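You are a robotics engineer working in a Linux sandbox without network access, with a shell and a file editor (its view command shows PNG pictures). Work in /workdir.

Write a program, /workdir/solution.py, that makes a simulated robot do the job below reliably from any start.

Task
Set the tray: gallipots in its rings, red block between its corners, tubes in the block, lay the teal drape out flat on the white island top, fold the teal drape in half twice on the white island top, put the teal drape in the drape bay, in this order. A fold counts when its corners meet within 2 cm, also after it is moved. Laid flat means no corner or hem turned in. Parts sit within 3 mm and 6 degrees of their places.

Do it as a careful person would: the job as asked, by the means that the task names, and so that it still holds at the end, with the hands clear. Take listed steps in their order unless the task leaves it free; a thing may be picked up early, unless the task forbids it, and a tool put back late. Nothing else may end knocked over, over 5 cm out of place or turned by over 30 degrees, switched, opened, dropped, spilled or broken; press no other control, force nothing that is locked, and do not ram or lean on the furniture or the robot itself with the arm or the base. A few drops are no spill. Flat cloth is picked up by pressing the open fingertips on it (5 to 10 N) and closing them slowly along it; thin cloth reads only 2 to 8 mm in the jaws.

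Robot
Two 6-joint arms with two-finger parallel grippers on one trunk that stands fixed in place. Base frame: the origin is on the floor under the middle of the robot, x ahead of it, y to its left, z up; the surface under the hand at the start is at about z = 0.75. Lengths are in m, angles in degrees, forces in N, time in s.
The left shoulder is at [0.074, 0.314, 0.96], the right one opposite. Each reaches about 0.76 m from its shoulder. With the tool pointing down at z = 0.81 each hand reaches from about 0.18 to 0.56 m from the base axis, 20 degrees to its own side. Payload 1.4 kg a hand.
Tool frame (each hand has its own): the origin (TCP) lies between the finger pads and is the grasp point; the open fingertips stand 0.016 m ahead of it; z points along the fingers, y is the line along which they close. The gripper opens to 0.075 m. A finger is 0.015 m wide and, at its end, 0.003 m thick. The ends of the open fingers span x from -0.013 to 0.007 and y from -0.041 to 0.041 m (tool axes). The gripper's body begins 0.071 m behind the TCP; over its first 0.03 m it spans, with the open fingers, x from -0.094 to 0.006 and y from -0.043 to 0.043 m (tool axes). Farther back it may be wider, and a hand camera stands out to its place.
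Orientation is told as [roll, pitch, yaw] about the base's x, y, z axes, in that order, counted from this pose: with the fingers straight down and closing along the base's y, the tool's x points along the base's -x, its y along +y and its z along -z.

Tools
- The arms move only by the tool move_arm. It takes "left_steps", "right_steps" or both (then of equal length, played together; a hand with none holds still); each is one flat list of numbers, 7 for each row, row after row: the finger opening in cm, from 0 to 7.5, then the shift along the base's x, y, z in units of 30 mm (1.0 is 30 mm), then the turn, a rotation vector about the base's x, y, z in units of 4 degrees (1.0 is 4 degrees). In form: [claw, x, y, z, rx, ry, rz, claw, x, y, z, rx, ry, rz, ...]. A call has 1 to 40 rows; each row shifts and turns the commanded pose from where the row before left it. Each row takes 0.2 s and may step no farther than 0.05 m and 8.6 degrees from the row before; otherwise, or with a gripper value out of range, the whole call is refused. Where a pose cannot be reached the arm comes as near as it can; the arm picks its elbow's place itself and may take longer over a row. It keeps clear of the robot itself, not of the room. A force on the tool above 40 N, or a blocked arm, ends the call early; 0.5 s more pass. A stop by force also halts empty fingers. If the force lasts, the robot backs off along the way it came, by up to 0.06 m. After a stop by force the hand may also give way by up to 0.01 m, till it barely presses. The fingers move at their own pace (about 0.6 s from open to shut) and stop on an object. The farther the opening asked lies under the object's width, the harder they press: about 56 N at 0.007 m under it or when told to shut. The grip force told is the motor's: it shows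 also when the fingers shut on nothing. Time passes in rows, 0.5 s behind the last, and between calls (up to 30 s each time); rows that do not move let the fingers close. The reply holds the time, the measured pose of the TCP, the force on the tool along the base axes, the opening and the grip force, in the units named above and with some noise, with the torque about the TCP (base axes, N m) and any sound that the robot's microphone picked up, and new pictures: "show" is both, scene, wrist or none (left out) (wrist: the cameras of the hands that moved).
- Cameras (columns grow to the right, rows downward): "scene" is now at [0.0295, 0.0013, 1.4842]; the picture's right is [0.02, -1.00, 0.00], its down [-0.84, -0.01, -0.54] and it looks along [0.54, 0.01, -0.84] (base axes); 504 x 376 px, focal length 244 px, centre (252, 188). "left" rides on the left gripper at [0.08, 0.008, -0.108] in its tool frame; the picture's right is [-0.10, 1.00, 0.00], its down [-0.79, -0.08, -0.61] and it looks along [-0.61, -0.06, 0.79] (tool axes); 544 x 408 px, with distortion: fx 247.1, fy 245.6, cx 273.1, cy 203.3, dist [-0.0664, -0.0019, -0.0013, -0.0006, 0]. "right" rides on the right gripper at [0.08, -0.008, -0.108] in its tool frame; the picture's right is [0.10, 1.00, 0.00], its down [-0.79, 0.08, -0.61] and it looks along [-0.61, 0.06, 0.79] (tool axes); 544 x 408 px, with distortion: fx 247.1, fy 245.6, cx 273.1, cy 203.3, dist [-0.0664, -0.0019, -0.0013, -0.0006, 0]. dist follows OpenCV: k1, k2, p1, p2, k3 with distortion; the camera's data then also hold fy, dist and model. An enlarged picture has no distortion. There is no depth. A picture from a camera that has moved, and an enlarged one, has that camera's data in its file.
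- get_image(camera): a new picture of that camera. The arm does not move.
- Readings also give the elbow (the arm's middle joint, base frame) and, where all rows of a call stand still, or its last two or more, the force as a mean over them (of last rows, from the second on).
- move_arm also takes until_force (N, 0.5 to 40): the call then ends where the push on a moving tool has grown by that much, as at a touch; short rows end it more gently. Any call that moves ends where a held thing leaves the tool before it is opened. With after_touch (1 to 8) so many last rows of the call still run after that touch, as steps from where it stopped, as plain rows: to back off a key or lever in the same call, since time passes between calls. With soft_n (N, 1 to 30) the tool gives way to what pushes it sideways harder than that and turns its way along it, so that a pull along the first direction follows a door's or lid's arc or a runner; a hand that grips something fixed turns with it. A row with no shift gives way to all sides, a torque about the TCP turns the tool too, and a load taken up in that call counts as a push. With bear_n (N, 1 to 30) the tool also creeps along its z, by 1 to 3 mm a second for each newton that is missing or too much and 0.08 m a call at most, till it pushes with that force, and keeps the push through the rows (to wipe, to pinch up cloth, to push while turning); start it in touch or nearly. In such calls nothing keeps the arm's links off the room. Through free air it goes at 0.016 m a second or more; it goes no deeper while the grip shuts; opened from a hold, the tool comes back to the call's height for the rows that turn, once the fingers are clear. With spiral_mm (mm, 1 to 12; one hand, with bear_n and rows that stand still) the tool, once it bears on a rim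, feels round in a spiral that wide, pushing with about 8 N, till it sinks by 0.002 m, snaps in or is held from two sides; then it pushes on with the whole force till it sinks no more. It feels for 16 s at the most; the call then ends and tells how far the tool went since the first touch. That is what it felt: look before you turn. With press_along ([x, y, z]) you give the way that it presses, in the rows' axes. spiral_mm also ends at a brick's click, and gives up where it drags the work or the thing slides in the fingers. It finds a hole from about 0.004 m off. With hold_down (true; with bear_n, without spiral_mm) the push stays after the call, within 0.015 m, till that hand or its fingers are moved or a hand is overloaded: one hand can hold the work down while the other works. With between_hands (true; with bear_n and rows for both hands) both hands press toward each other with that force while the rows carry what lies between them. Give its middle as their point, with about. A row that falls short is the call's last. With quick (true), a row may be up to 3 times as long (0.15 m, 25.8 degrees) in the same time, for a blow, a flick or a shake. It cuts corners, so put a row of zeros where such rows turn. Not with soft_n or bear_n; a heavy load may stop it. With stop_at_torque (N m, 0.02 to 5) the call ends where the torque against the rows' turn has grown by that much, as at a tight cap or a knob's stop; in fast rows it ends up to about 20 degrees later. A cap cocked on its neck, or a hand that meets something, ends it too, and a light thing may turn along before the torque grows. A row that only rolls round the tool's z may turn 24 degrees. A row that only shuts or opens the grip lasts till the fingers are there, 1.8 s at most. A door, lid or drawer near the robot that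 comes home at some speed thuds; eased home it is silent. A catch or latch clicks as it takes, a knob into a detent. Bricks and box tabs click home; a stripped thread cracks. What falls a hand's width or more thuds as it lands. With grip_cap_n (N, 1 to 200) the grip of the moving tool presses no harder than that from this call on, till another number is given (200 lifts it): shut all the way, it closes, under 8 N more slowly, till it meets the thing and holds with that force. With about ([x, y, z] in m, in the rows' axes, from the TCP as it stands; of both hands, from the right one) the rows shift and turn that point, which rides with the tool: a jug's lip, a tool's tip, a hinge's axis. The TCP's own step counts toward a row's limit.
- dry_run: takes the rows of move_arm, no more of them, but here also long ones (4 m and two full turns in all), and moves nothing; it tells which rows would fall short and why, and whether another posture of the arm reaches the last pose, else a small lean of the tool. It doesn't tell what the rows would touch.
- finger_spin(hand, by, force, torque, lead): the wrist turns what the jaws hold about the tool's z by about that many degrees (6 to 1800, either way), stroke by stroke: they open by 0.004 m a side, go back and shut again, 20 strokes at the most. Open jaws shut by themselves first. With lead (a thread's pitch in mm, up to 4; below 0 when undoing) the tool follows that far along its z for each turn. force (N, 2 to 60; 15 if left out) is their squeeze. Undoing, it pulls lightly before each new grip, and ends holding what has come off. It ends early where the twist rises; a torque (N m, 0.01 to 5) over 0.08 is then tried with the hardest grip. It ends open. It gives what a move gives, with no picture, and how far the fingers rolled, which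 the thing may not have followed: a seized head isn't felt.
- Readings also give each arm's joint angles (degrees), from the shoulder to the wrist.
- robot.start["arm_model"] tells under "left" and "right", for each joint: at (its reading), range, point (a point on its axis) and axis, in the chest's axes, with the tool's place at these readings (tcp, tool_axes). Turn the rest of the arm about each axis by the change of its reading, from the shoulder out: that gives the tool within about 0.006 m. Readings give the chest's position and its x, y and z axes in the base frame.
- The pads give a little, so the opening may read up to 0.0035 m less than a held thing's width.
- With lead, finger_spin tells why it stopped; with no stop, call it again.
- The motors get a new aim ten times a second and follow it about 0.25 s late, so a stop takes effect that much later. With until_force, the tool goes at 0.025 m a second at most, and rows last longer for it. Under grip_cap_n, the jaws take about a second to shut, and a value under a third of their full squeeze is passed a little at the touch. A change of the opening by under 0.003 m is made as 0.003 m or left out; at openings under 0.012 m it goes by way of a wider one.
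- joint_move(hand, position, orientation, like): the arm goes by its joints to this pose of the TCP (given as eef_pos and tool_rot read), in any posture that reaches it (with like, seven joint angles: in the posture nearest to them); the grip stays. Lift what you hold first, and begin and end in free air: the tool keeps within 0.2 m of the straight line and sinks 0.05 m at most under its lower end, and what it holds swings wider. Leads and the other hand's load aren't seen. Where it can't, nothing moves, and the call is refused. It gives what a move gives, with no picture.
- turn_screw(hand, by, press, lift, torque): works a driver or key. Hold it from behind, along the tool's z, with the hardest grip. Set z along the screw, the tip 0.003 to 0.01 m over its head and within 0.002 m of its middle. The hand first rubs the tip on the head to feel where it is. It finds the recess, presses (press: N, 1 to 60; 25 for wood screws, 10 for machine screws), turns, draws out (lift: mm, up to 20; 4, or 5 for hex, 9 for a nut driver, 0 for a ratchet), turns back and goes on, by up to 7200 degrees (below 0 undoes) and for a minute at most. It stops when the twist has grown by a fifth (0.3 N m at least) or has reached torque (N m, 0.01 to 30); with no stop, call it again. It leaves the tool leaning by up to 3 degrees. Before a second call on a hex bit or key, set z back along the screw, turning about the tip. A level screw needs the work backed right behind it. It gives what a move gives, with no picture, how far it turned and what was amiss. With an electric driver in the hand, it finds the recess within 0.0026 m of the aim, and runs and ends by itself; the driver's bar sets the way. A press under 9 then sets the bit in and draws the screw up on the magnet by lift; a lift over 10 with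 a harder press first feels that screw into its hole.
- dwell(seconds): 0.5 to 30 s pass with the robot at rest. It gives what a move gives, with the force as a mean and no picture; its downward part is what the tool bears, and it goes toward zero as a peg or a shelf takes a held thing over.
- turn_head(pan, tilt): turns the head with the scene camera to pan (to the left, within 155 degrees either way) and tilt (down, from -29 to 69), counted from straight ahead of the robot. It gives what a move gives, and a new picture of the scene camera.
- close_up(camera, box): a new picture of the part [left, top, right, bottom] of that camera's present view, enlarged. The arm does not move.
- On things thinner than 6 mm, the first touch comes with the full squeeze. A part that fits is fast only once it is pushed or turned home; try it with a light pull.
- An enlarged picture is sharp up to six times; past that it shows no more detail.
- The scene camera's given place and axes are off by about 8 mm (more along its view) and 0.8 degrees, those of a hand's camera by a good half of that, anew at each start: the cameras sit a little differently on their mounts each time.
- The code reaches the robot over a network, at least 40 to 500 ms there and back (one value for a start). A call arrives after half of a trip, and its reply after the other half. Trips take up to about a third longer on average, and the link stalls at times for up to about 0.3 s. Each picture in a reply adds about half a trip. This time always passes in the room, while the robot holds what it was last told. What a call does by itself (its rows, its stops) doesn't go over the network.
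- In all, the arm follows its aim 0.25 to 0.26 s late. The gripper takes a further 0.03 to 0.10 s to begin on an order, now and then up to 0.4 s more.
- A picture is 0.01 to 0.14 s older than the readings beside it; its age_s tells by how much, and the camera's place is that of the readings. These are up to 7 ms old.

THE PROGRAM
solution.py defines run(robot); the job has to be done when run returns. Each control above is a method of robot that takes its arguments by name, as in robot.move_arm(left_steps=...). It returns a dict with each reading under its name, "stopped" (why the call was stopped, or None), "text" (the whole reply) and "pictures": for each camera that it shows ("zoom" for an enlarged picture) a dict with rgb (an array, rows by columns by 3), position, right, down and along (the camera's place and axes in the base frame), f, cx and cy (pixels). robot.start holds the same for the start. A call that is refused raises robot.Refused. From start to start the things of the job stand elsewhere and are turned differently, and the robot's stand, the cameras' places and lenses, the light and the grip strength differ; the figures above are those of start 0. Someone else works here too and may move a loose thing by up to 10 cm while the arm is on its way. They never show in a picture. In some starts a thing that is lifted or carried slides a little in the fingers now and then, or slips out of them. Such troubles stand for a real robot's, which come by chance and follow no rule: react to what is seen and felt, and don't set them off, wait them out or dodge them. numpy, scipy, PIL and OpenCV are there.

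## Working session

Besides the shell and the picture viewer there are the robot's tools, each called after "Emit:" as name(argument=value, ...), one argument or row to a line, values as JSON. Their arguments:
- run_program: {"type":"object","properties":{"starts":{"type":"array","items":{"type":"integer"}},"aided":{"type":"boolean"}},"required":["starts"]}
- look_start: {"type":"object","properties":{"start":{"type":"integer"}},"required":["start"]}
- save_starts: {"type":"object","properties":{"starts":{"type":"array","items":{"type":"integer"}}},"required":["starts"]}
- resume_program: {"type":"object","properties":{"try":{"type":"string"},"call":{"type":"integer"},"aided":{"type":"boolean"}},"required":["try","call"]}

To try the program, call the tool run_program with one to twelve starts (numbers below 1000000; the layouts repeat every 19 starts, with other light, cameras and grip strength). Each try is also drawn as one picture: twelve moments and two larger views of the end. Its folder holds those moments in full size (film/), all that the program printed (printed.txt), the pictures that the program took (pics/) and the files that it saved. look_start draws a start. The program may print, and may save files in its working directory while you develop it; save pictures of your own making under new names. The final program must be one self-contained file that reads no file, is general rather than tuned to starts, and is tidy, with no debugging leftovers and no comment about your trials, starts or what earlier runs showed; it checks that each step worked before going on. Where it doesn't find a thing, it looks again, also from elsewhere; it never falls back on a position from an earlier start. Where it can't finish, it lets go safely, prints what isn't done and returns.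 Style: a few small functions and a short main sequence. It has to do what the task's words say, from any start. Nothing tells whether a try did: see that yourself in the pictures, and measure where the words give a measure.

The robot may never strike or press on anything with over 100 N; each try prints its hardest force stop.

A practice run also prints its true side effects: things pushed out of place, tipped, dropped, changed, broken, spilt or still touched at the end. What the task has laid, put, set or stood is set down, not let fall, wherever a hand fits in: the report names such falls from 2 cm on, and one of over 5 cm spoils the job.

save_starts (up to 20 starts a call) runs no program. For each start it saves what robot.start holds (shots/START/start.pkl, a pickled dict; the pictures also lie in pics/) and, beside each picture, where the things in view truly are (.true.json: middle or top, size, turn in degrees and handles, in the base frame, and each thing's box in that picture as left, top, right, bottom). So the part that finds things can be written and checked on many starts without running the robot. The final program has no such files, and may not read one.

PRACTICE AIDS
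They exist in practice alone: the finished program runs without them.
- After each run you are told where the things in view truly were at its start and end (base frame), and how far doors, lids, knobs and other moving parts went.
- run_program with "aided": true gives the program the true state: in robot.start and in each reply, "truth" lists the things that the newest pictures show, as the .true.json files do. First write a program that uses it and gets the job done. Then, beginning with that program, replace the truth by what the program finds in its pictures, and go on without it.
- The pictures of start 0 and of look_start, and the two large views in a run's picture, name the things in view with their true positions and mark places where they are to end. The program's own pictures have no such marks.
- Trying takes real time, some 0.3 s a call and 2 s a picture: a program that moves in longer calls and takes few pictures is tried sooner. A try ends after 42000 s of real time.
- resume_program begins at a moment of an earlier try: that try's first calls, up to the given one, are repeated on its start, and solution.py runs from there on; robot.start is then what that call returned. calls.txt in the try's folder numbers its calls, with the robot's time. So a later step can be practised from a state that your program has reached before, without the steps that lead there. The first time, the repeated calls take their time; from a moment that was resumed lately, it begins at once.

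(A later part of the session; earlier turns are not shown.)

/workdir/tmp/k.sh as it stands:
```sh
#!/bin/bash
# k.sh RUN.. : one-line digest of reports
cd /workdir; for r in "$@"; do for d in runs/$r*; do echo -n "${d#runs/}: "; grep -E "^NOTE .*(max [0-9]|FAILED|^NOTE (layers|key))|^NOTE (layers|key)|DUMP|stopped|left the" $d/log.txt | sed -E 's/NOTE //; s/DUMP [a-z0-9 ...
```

Emit:
run_program(
  starts=[0,4,13,5,2,10,3,15],
  aided=true,
)

```text
start 0: the program ran to its end; ended at 454 s after 247 calls; force stops 0; side effects: none; picture: runs/081_start0/film.png
truly, at the start (base frame, m): steel gallipot middle [0.287, 0.375, 0.765], turned -32.0 degrees; steel gallipot middle [0.36, 0.375, 0.765], turned -90.0 degrees; red tube block middle [0.425, 0.362, 0.764], turned -100.0 degrees; flushing tube middle [0.519, 0.37, 0.794], turned -107.0 degrees; flushing tube middle [0.561, 0.357, 0.794], turned -107.0 degrees; teal drape middle [0.434, -0.245, 0.756], its own corners [[0.354, -0.088, 0.751], [0.28, -0.433, 0.751], [0.496, -0.38, 0.751], [0.569, -0.05, 0.751]], 48% lying open; white island top top [0.475, -0.165, 0.75], turned -90.0 degrees; drape bay top [0.486, 0.18, 0.754], turned -90.0 degrees; transfer tray middle [0.428, 0.18, 0.76], turned -90.0 degrees; island labels drawer middle [0.36, 0.115, 0.617], slid to 0.0 (shut 0.0, open 0.361); white tube stand middle [0.54, 0.363, 0.763], turned -107.0 degrees
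truly, at the end (base frame, m): steel gallipot middle [0.287, 0.375, 0.765], turned -32.0 degrees; steel gallipot middle [0.36, 0.375, 0.765], turned -90.0 degrees; red tube block middle [0.425, 0.362, 0.764], turned -100.0 degrees; flushing tube middle [0.519, 0.37, 0.794], turned -107.0 degrees; flushing tube middle [0.561, 0.357, 0.794], turned -107.0 degrees; teal drape middle [0.474, 0.192, 0.761], its own corners [[0.543, 0.084, 0.757], [0.555, 0.105, 0.772], [0.544, 0.085, 0.76], [0.552, 0.092, 0.755]], 25% lying open; white island top top [0.475, -0.165, 0.75], turned -90.0 degrees; drape bay top [0.486, 0.18, 0.754], turned -90.0 degrees; island denuding drawer middle [0.36, -0.495, 0.617], slid to 0.0 (shut 0.0, open 0.361); yellow carry incubator lid middle [0.329, -0.905, 0.913], turned to -0.0 degrees (shut 0.0, open 95.0); yellow carry incubator middle [0.34, -0.905, 0.838], turned 90.0 degrees; white tube stand middle [0.54, 0.363, 0.763], turned -107.0 degrees; yellow carry incubator power switch middle [0.472, -0.843, 0.807], turned to -11.0 degrees (shut -11.0, open 11.0)
truly, parts that move: island labels drawer slides from 0 (shut) to 361 (open) mm: 0 at the start, 0 to 0 on the way, 0 at the end; island denuding drawer slides from 0 (shut) to 361 (open) mm: 0 at the start, 0 to 0 on the way, 0 at the end; yellow carry incubator lid turns from 0 (shut) to 95 (open) degrees: -0 at the start, -0 to -0 on the way, -0 at the end; island tissue drawer slides from 0 (shut) to 361 (open) mm: 0 at the start, 0 to 0 on the way, 0 at the end; island fourth cable flap turns from 0 (shut) to 95 (open) degrees: -0 at the start, -0 to -0 on the way, -0 at the end; island blocks drawer slides from 0 (shut) to 361 (open) mm: 0 at the start, 0 to 0 on the way, 0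 at the end; island third cable flap turns from 0 (shut) to 95 (open) degrees: -0 at the start, -0 to -0 on the way, -0 at the end; yellow carry incubator power switch turns from -11 (shut) to 11 (open) degrees: -11 at the start, -11 to -11 on the way, -11 at the end

start 4: the program ran to its end; ended at 453 s after 273 calls; force stops 0; side effects: none; picture: runs/081_start4/film.png
truly, at the start (base frame, m): steel gallipot middle [0.306, 0.308, 0.765], turned -158.0 degrees; steel gallipot middle [0.438, 0.328, 0.765], turned -105.0 degrees; red tube block middle [0.497, 0.331, 0.764], turned -91.0 degrees; flushing tube middle [0.553, 0.345, 0.794], turned -90.0 degrees; flushing tube middle [0.597, 0.345, 0.794], turned -90.0 degrees; teal drape middle [0.443, -0.259, 0.756], its own corners [[0.305, -0.148, 0.751], [0.378, -0.493, 0.751], [0.554, -0.357, 0.751], [0.486, -0.026, 0.751]], 47% lying open; white island top top [0.525, -0.215, 0.75], turned -90.0 degrees; drape bay top [0.536, 0.13, 0.754], turned -90.0 degrees; transfer tray middle [0.478, 0.13, 0.76], turned -90.0 degrees; island labels drawer middle [0.41, 0.065, 0.617], slid to 0.0 (shut 0.0, open 0.361); white tube stand middle [0.575, 0.345, 0.763], turned -90.0 degrees
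truly, at the end (base frame, m): steel gallipot middle [0.306, 0.308, 0.765], turned -158.0 degrees; steel gallipot middle [0.438, 0.328, 0.765], turned -105.0 degrees; red tube block middle [0.497, 0.331, 0.764], turned -91.0 degrees; flushing tube middle [0.553, 0.345, 0.794], turned -90.0 degrees; flushing tube middle [0.597, 0.345, 0.794], turned -90.0 degrees; teal drape middle [0.525, 0.133, 0.76], its own corners [[0.608, 0.031, 0.756], [0.615, 0.032, 0.758], [0.512, 0.047, 0.77], [0.604, 0.031, 0.755]], 26% lying open; white island top top [0.525, -0.215, 0.75], turned -90.0 degrees; drape bay top [0.536, 0.13, 0.754], turned -90.0 degrees; island denuding drawer middle [0.41, -0.545, 0.617], slid to 0.0 (shut 0.0, open 0.361)
truly, parts that move: island labels drawer slides from 0 (shut) to 361 (open) mm: 0 at the start, 0 to 0 on the way, 0 at the end; island denuding drawer slides from 0 (shut) to 361 (open) mm: 0 at the start, 0 to 0 on the way, 0 at the end; island tissue drawer slides from 0 (shut) to 361 (open) mm: 0 at the start, 0 to 0 on the way, 0 at the end; island blocks drawer slides from 0 (shut) to 361 (open) mm: 0 at the start, 0 to 0 on the way, 0 at the end; island fourth cable flap turns from 0 (shut) to 95 (open) degrees: -0 at the start, -0 to -0 on the way, -0 at the end; island third cable flap turns from 0 (shut) to 95 (open) degrees: -0 at the start, -0 to -0 on the way, -0 at the end

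start 13: the program ran to its end; ended at 477 s after 240 calls; force stops 0; side effects: none; picture: runs/081_start13/film.png
truly, at the start (base frame, m): steel gallipot middle [0.247, 0.454, 0.765], turned 100.0 degrees; steel gallipot middle [0.361, 0.408, 0.765], turned -108.0 degrees; red tube block middle [0.432, 0.428, 0.764], turned -86.0 degrees; flushing tube middle [0.516, 0.416, 0.794], turned -62.0 degrees; flushing tube middle [0.555, 0.437, 0.794], turned -62.0 degrees; teal drape middle [0.36, -0.146, 0.756], its own corners [[0.237, -0.018, 0.751], [0.267, -0.37, 0.751], [0.458, -0.257, 0.751], [0.432, 0.08, 0.751]], 47% lying open; white island top top [0.475, -0.115, 0.75], turned -90.0 degrees; drape bay top [0.486, 0.23, 0.754], turned -90.0 degrees; transfer tray middle [0.428, 0.23, 0.76], turned -90.0 degrees; island labels drawer middle [0.36, 0.165, 0.617], slid to 0.0 (shut 0.0, open 0.361); white tube stand middle [0.535, 0.427, 0.763], turned -62.0 degrees
truly, at the end (base frame, m): steel gallipot middle [0.247, 0.454, 0.765], turned 100.0 degrees; steel gallipot middle [0.361, 0.408, 0.765], turned -108.0 degrees; red tube block middle [0.432, 0.428, 0.764], turned -86.0 degrees; flushing tube middle [0.516, 0.416, 0.794], turned -62.0 degrees; flushing tube middle [0.555, 0.437, 0.794], turned -62.0 degrees; teal drape middle [0.479, 0.234, 0.76], its own corners [[0.551, 0.122, 0.758], [0.561, 0.141, 0.768], [0.544, 0.132, 0.767], [0.549, 0.111, 0.755]], 27% lying open; white island top top [0.475, -0.115, 0.75], turned -90.0 degrees; drape bay top [0.486, 0.23, 0.754], turned -90.0 degrees; yellow carry incubator lid middle [0.329, -0.855, 0.913], turned to -0.0 degrees (shut 0.0, open 95.0); island denuding drawer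 middle [0.36, -0.445, 0.617], slid to 0.0 (shut 0.0, open 0.361); yellow carry incubator middle [0.34, -0.855, 0.838], turned 90.0 degrees; yellow carry incubator power switch middle [0.472, -0.793, 0.807], turned to -11.0 degrees (shut -11.0, open 11.0); white tube stand middle [0.535, 0.427, 0.763], turned -62.0 degrees; transfer tray middle [0.428, 0.23, 0.76], turned -90.0 degrees
truly, parts that move: island labels drawer slides from 0 (shut) to 361 (open) mm: 0 at the start, 0 to 0 on the way, 0 at the end; island denuding drawer slides from 0 (shut) to 361 (open) mm: 0 at the start, 0 to 0 on the way, 0 at the end; yellow carry incubator lid turns from 0 (shut) to 95 (open) degrees: -0 at the start, -0 to -0 on the way, -0 at the end; yellow carry incubator latch turns from 0 (shut) to 90 (open) degrees: 0 at the start, 0 to 0 on the way, 0 at the end; island tissue drawer slides from 0 (shut) to 361 (open) mm: 0 at the start, 0 to 0 on the way, 0 at the end; island blocks drawer slides from 0 (shut) to 361 (open) mm: 0 at the start, 0 to 0 on the way, 0 at the end; island fourth cable flap turns from 0 (shut) to 95 (open) degrees: -0 at the start, -0 to -0 on the way, -0 at the end; island third cable flap turns from 0 (shut) to 95 (open) degrees: -0 at the start, -0 to -0 on the way, -0 at the end

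start 5: the program ran to its end; ended at 170 s after 71 calls; force stops 0; side effects: et drape is still touched; picture: runs/081_start5/film.png
truly, at the start (base frame, m): steel gallipot middle [0.297, 0.436, 0.765], turned -108.0 degrees; steel gallipot middle [0.391, 0.409, 0.765], turned -100.0 degrees; red tube block middle [0.505, 0.425, 0.764], turned -90.0 degrees; flushing tube middle [0.578, 0.427, 0.794], turned -68.0 degrees; flushing tube middle [0.619, 0.443, 0.794], turned -68.0 degrees; teal drape middle [0.461, -0.187, 0.756], its own corners [[0.399, -0.021, 0.751], [0.286, -0.355, 0.751], [0.508, -0.327, 0.751], [0.617, -0.009, 0.751]], 48% lying open; white island top top [0.525, -0.115, 0.75], turned -90.0 degrees; drape bay top [0.536, 0.23, 0.754], turned -90.0 degrees; transfer tray middle [0.478, 0.23, 0.76], turned -90.0 degrees; island labels drawer middle [0.41, 0.165, 0.617], slid to 0.0 (shut 0.0, open 0.361)
truly, at the end (base frame, m): steel gallipot middle [0.297, 0.436, 0.765], turned -108.0 degrees; steel gallipot middle [0.391, 0.409, 0.765], turned -100.0 degrees; red tube block middle [0.505, 0.425, 0.764], turned -90.0 degrees; flushing tube middle [0.578, 0.427, 0.794], turned -68.0 degrees; flushing tube middle [0.619, 0.443, 0.794], turned -68.0 degrees; teal drape middle [0.502, -0.098, 0.751], its own corners [[0.296, 0.091, 0.751], [0.289, -0.265, 0.751], [0.697, -0.281, 0.751], [0.639, 0.054, 0.751]], 98% lying open; white island top top [0.525, -0.115, 0.75], turned -90.0 degrees; drape bay top [0.536, 0.23, 0.754], turned -90.0 degrees; transfer tray middle [0.478, 0.23, 0.76], turned -90.0 degrees; island fourth cable flap middle [0.858, 0.037, 0.742], turned to -0.0 degrees (shut 0.0, open 95.0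); island labels drawer middle [0.41, 0.165, 0.617], slid to 0.0 (shut 0.0, open 0.361); white tube stand middle [0.599, 0.435, 0.763], turned -68.0 degrees; island tissue drawer middle [0.402, 0.165, 0.428], slid to 0.0 (shut 0.0, open 0.361)
truly, parts that move: island labels drawer slides from 0 (shut) to 361 (open) mm: 0 at the start, 0 to 0 on the way, 0 at the end; island denuding drawer slides from 0 (shut) to 361 (open) mm: 0 at the start, 0 to 0 on the way, 0 at the end; yellow carry incubator lid turns from 0 (shut) to 95 (open) degrees: -0 at the start, -0 to -0 on the way, -0 at the end; island tissue drawer slides from 0 (shut) to 361 (open) mm: 0 at the start, 0 to 0 on the way, 0 at the end; island fourth cable flap turns from 0 (shut) to 95 (open) degrees: -0 at the start, -0 to -0 on the way, -0 at the end; island blocks drawer slides from 0 (shut) to 361 (open) mm: 0 at the start, 0 to 0 on the way, 0 at the end

start 2: the program ran to its end; ended at 429 s after 244 calls; force stops 0; side effects: none; picture: runs/081_start2/film.png
truly, at the start (base frame, m): steel gallipot middle [0.286, 0.352, 0.765], turned -104.0 degrees; steel gallipot middle [0.37, 0.327, 0.765], turned -84.0 degrees; red tube block middle [0.484, 0.326, 0.764], turned -111.0 degrees; flushing tube middle [0.573, 0.314, 0.794], turned -62.0 degrees; flushing tube middle [0.612, 0.335, 0.794], turned -62.0 degrees; teal drape middle [0.353, -0.274, 0.756], its own corners [[0.236, -0.142, 0.751], [0.249, -0.494, 0.751], [0.446, -0.39, 0.751], [0.435, -0.053, 0.751]], 48% lying open; white island top top [0.475, -0.215, 0.75], turned -90.0 degrees; drape bay top [0.486, 0.13, 0.754], turned -90.0 degrees; transfer tray middle [0.428, 0.13, 0.76], turned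 -90.0 degrees; island labels drawer middle [0.36, 0.065, 0.617], slid to 0.0 (shut 0.0, open 0.361); white tube stand middle [0.593, 0.324, 0.763], turned -62.0 degrees
truly, at the end (base frame, m): steel gallipot middle [0.286, 0.352, 0.765], turned -104.0 degrees; steel gallipot middle [0.37, 0.327, 0.765], turned -84.0 degrees; red tube block middle [0.484, 0.326, 0.764], turned -111.0 degrees; flushing tube middle [0.573, 0.314, 0.794], turned -62.0 degrees; flushing tube middle [0.612, 0.335, 0.794], turned -62.0 degrees; teal drape middle [0.476, 0.14, 0.762], its own corners [[0.562, 0.04, 0.757], [0.566, 0.059, 0.763], [0.55, 0.047, 0.766], [0.561, 0.025, 0.755]], 25% lying open; white island top top [0.475, -0.215, 0.75], turned -90.0 degrees; drape bay top [0.486, 0.13, 0.754], turned -90.0 degrees; island denuding drawer middle [0.36, -0.545, 0.617], slid to 0.0 (shut 0.0, open 0.361)
truly, parts that move: island labels drawer slides from 0 (shut) to 361 (open) mm: 0 at the start, 0 to 0 on the way, 0 at the end; island denuding drawer slides from 0 (shut) to 361 (open) mm: 0 at the start, 0 to 0 on the way, 0 at the end; yellow carry incubator lid turns from 0 (shut) to 95 (open) degrees: -0 at the start, -0 to -0 on the way, -0 at the end; island tissue drawer slides from 0 (shut) to 361 (open) mm: 0 at the start, 0 to 0 on the way, 0 at the end; island blocks drawer slides from 0 (shut) to 361 (open) mm: 0 at the start, 0 to 0 on the way, 0 at the end; island fourth cable flap turns from 0 (shut) to 95 (open) degrees: -0 at the start, -0 to -0 on the way, -0 at the end; island third cable flap turns from 0 (shut) to 95 (open) degrees: -0 at the start, -0 to -0 on the way, -0 at the end

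start 10: the program ran to its end; ended at 435 s after 234 calls; force stops 0; side effects: none; picture: runs/081_start10/film.png
truly, at the start (base frame, m): steel gallipot middle [0.323, 0.312, 0.765], turned 144.0 degrees; steel gallipot middle [0.421, 0.3, 0.765], turned -82.0 degrees; red tube block middle [0.497, 0.337, 0.764], turned -100.0 degrees; flushing tube middle [0.571, 0.342, 0.794], turned -99.0 degrees; flushing tube middle [0.615, 0.335, 0.794], turned -99.0 degrees; teal drape middle [0.485, -0.261, 0.756], its own corners [[0.338, -0.164, 0.751], [0.444, -0.501, 0.751], [0.605, -0.347, 0.751], [0.507, -0.026, 0.751]], 47% lying open; white island top top [0.525, -0.215, 0.75], turned -90.0 degrees; drape bay top [0.536, 0.13, 0.754], turned -90.0 degrees; transfer tray middle [0.478, 0.13, 0.76], turned -90.0 degrees; island labels drawer middle [0.41, 0.065, 0.617], slid to 0.0 (shut 0.0, open 0.361); white tube stand middle [0.593, 0.339, 0.763], turned -99.0 degrees
truly, at the end (base frame, m): steel gallipot middle [0.323, 0.312, 0.765], turned 144.0 degrees; steel gallipot middle [0.421, 0.3, 0.765], turned -82.0 degrees; red tube block middle [0.497, 0.337, 0.764], turned -100.0 degrees; flushing tube middle [0.571, 0.342, 0.794], turned -99.0 degrees; flushing tube middle [0.615, 0.335, 0.794], turned -99.0 degrees; teal drape middle [0.524, 0.14, 0.761], its own corners [[0.6, 0.033, 0.757], [0.618, 0.039, 0.761], [0.536, 0.049, 0.762], [0.598, 0.033, 0.755]], 25% lying open; white island top top [0.525, -0.215, 0.75], turned -90.0 degrees; drape bay top [0.536, 0.13, 0.754], turned -90.0 degrees; island denuding drawer middle [0.41, -0.545, 0.617], slid to 0.0 (shut 0.0, open 0.361)
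truly, parts that move: island labels drawer slides from 0 (shut) to 361 (open) mm: 0 at the start, 0 to 0 on the way, 0 at the end; island denuding drawer slides from 0 (shut) to 361 (open) mm: 0 at the start, 0 to 0 on the way, 0 at the end; island tissue drawer slides from 0 (shut) to 361 (open) mm: 0 at the start, 0 to 0 on the way, 0 at the end; island blocks drawer slides from 0 (shut) to 361 (open) mm: 0 at the start, 0 to 0 on the way, 0 at the end; island third cable flap turns from 0 (shut) to 95 (open) degrees: -0 at the start, -0 to -0 on the way, -0 at the end; island fourth cable flap turns from 0 (shut) to 95 (open) degrees: -0 at the start, -0 to -0 on the way, -0 at the end

start 3: the program ran to its end; ended at 576 s after 243 calls; force stops 0; side effects: none; picture: runs/081_start3/film.png
truly, at the start (base frame, m): steel gallipot middle [0.314, 0.423, 0.765], turned 122.0 degrees; steel gallipot middle [0.399, 0.449, 0.765], turned -63.0 degrees; red tube block middle [0.531, 0.421, 0.764], turned -99.0 degrees; flushing tube middle [0.629, 0.447, 0.794], turned -86.0 degrees; flushing tube middle [0.673, 0.45, 0.794], turned -86.0 degrees; teal drape middle [0.429, -0.178, 0.756], its own corners [[0.363, -0.015, 0.751], [0.259, -0.352, 0.751], [0.479, -0.318, 0.751], [0.58, 0.004, 0.751]], 47% lying open; white island top top [0.525, -0.115, 0.75], turned -90.0 degrees; drape bay top [0.536, 0.23, 0.754], turned -90.0 degrees; transfer tray middle [0.478, 0.23, 0.76], turned -90.0 degrees; island labels drawer middle [0.41, 0.165, 0.617], slid to 0.0 (shut 0.0, open 0.361)
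truly, at the end (base frame, m): steel gallipot middle [0.314, 0.423, 0.765], turned 122.0 degrees; steel gallipot middle [0.399, 0.449, 0.765], turned -63.0 degrees; red tube block middle [0.531, 0.421, 0.764], turned -99.0 degrees; flushing tube middle [0.629, 0.447, 0.794], turned -86.0 degrees; flushing tube middle [0.673, 0.45, 0.794], turned -86.0 degrees; teal drape middle [0.508, -0.174, 0.751], its own corners [[0.296, 0.009, 0.751], [0.335, -0.321, 0.77], [0.708, -0.355, 0.751], [0.713, 0.002, 0.752]], 100% lying open; white island top top [0.525, -0.115, 0.75], turned -90.0 degrees; drape bay top [0.536, 0.23, 0.754], turned -90.0 degrees; yellow carry incubator lid middle [0.379, -0.855, 0.913], turned to -0.0 degrees (shut 0.0, open 95.0); yellow carry incubator middle [0.39, -0.855, 0.838], turned 90.0 degrees; island denuding drawer middle [0.41, -0.445, 0.617], slid to 0.0 (shut 0.0, open 0.361); yellow carry incubator latch middle [0.497, -0.855, 0.933], turned to 0.0 degrees (shut 0.0, open 90.0)
truly, parts that move: island labels drawer slides from 0 (shut) to 361 (open) mm: 0 at the start, 0 to 0 on the way, 0 at the end; yellow carry incubator lid turns from 0 (shut) to 95 (open) degrees: -0 at the start, -0 to -0 on the way, -0 at the end; island denuding drawer slides from 0 (shut) to 361 (open) mm: 0 at the start, 0 to 0 on the way, 0 at the end; island tissue drawer slides from 0 (shut) to 361 (open) mm: 0 at the start, 0 to 0 on the way, 0 at the end; island blocks drawer slides from 0 (shut) to 361 (open) mm: 0 at the start, 0 to 0 on the way, 0 at the end; yellow carry incubator latch turns from 0 (shut) to 90 (open) degrees: 0 at the start, 0 to 0 on the way, 0 at the end; yellow carry incubator power switch turns from -11 (shut) to 11 (open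) degrees: -11 at the start, -11 to -11 on the way, -11 at the end; island third cable flap turns from 0 (shut) to 95 (open) degrees: -0 at the start, -0 to -0 on the way, -0 at the end

start 15: the program ran to its end; ended at 509 s after 246 calls; force stops 0; side effects: none; picture: runs/081_start15/film.png
truly, at the start (base frame, m): steel gallipot middle [0.284, 0.257, 0.765], turned -91.0 degrees; steel gallipot middle [0.36, 0.287, 0.765], turned 32.0 degrees; red tube block middle [0.437, 0.266, 0.764], turned -104.0 degrees; flushing tube middle [0.498, 0.283, 0.794], turned -99.0 degrees; flushing tube middle [0.542, 0.276, 0.794], turned -99.0 degrees; teal drape middle [0.414, -0.339, 0.756], its own corners [[0.265, -0.245, 0.751], [0.379, -0.579, 0.751], [0.537, -0.422, 0.751], [0.43, -0.102, 0.751]], 48% lying open; white island top top [0.475, -0.265, 0.75], turned -90.0 degrees; drape bay top [0.486, 0.08, 0.754], turned -90.0 degrees; transfer tray middle [0.428, 0.08, 0.76], turned -90.0 degrees; island labels drawer middle [0.36, 0.015, 0.617], slid to 0.0 (shut 0.0, open 0.361); white tube stand middle [0.52, 0.279, 0.763], turned -99.0 degrees
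truly, at the end (base frame, m): steel gallipot middle [0.284, 0.257, 0.765], turned -91.0 degrees; steel gallipot middle [0.36, 0.287, 0.765], turned 32.0 degrees; red tube block middle [0.437, 0.266, 0.764], turned -104.0 degrees; flushing tube middle [0.498, 0.283, 0.794], turned -99.0 degrees; flushing tube middle [0.542, 0.276, 0.794], turned -99.0 degrees; teal drape middle [0.47, 0.093, 0.762], its own corners [[0.542, 0.037, 0.759], [0.572, 0.051, 0.755], [0.487, -0.016, 0.761], [0.527, -0.026, 0.755]], 25% lying open; white island top top [0.475, -0.265, 0.75], turned -90.0 degrees; drape bay top [0.486, 0.08, 0.754], turned -90.0 degrees; island denuding drawer middle [0.36, -0.595, 0.617], slid to 0.0 (shut 0.0, open 0.361)
truly, parts that move: island labels drawer slides from 0 (shut) to 361 (open) mm: 0 at the start, 0 to 0 on the way, 0 at the end; island denuding drawer slides from 0 (shut) to 361 (open) mm: 0 at the start, 0 to 0 on the way, 0 at the end; island blocks drawer slides from 0 (shut) to 361 (open) mm: 0 at the start, 0 to 0 on the way, 0 at the end; island third cable flap turns from 0 (shut) to 95 (open) degrees: -0 at the start, -0 to -0 on the way, -0 at the end; island fourth cable flap turns from 0 (shut) to 95 (open) degrees: -0 at the start, -0 to -0 on the way, -0 at the end
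```

```bash
cd /workdir && tmp/k.sh 081 | cut -c1-260 | head -150
```

```text
081_start0: key V 0.035 0.037;@21;key blunt [0 0 0 0];flat [[-6 352 0] [-4 357 0]] max 357;@55;fold1 [[-5 -3 10] [-10 9 15]] max 20;@88;pressed [[-16 5 7] [-8 8 12]] max 18;@129;turned [[3 16 5] [3 13 15]] max 20;@145;key BC [-1 9 -6] AD [-5 3];key BC [1 7 -15
081_start10: key V 0.035 0.046;@21;key blunt [0 0 0 0];flat [[-5 353 0] [-2 356 0]] max 356;@51;fold1 [[4 -5 11] [-3 6 16]] max 17;@84;pressed [[2 -1 8] [1 4 12]] max 12;@125;turned [[-1 -2 9] [5 3 13]] max 14;@139;key BC [-1 -3 6] AD [-1 -2];fold2 [[-1 -3 4] 
081_start13: key V 0.044 0.037;@21;key blunt [0 0 0 0];flat [[-10 354 0] [-6 356 0]] max 356;@60;fold1 [[-12 0 11] [-14 5 16]] max 21;@93;pressed [[-10 0 8] [-12 6 14]] max 19;@134;turned [[-1 10 8] [0 15 14]] max 20;@148;key BC [-2 9 5] AD [-1 10];fold2 [[-1 
081_start15: key V 0.044 0.046;@21;key blunt [0 0 0 0];flat [[-1 355 0] [0 357 0]] max 357;@61;fold1 [[-58 1 4] [-71 3 4]] max 71;@96;pressed [[-61 1 3] [-72 4 4]] max 72;@137;turned [[0 62 3] [-11 79 4]] max 79;@153;key BC [-47 51 15] AD [1 62];fold2 [[2 59 7
081_start2: key V 0.035 0.046;@21;key blunt [0 0 0 0];flat [[5 356 0] [8 356 0]] max 356;@61;fold1 [[-5 -5 16] [-7 7 18]] max 20;@94;pressed [[-9 -1 16] [-4 8 14]] max 18;@135;turned [[0 9 16] [3 10 14]] max 18;@151;key BC [-1 6 6] AD [0 9];fold2 [[0 3 4] [-1 
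081_start3: key V 0.044 0.046;@25;key smooth 1;key smooth -1;key smooth 1;key smooth 1;key smooth -1;key smooth 1;key smooth 1;key smooth -1;key smooth 1;key smooth 1;key smooth -1;key smooth 1;FAILED Failed('the drape would not lie flat') [('run' 1688) ('run'
081_start4: key V 0.035 0.037;@21;key blunt [0 0 0 0];flat [[-1 355 0] [3 356 0]] max 356;@53;fold1 [[1 -1 7] [1 7 13]] max 14;@86;pressed [[2 0 6] [1 7 13]] max 14;@127;turned [[1 -1 6] [5 3 15]] max 16;@141;key BC [-2 9 22] AD [1 -1];key BC [0 -8 23] AD [1 -
081_start5: key V 0.044 0.037;@21;key smooth 1;key smooth -1;key smooth 1;FAILED Failed("the drape is out of the right arm's reach") 'carry' 1353 'ease' 1261;
```

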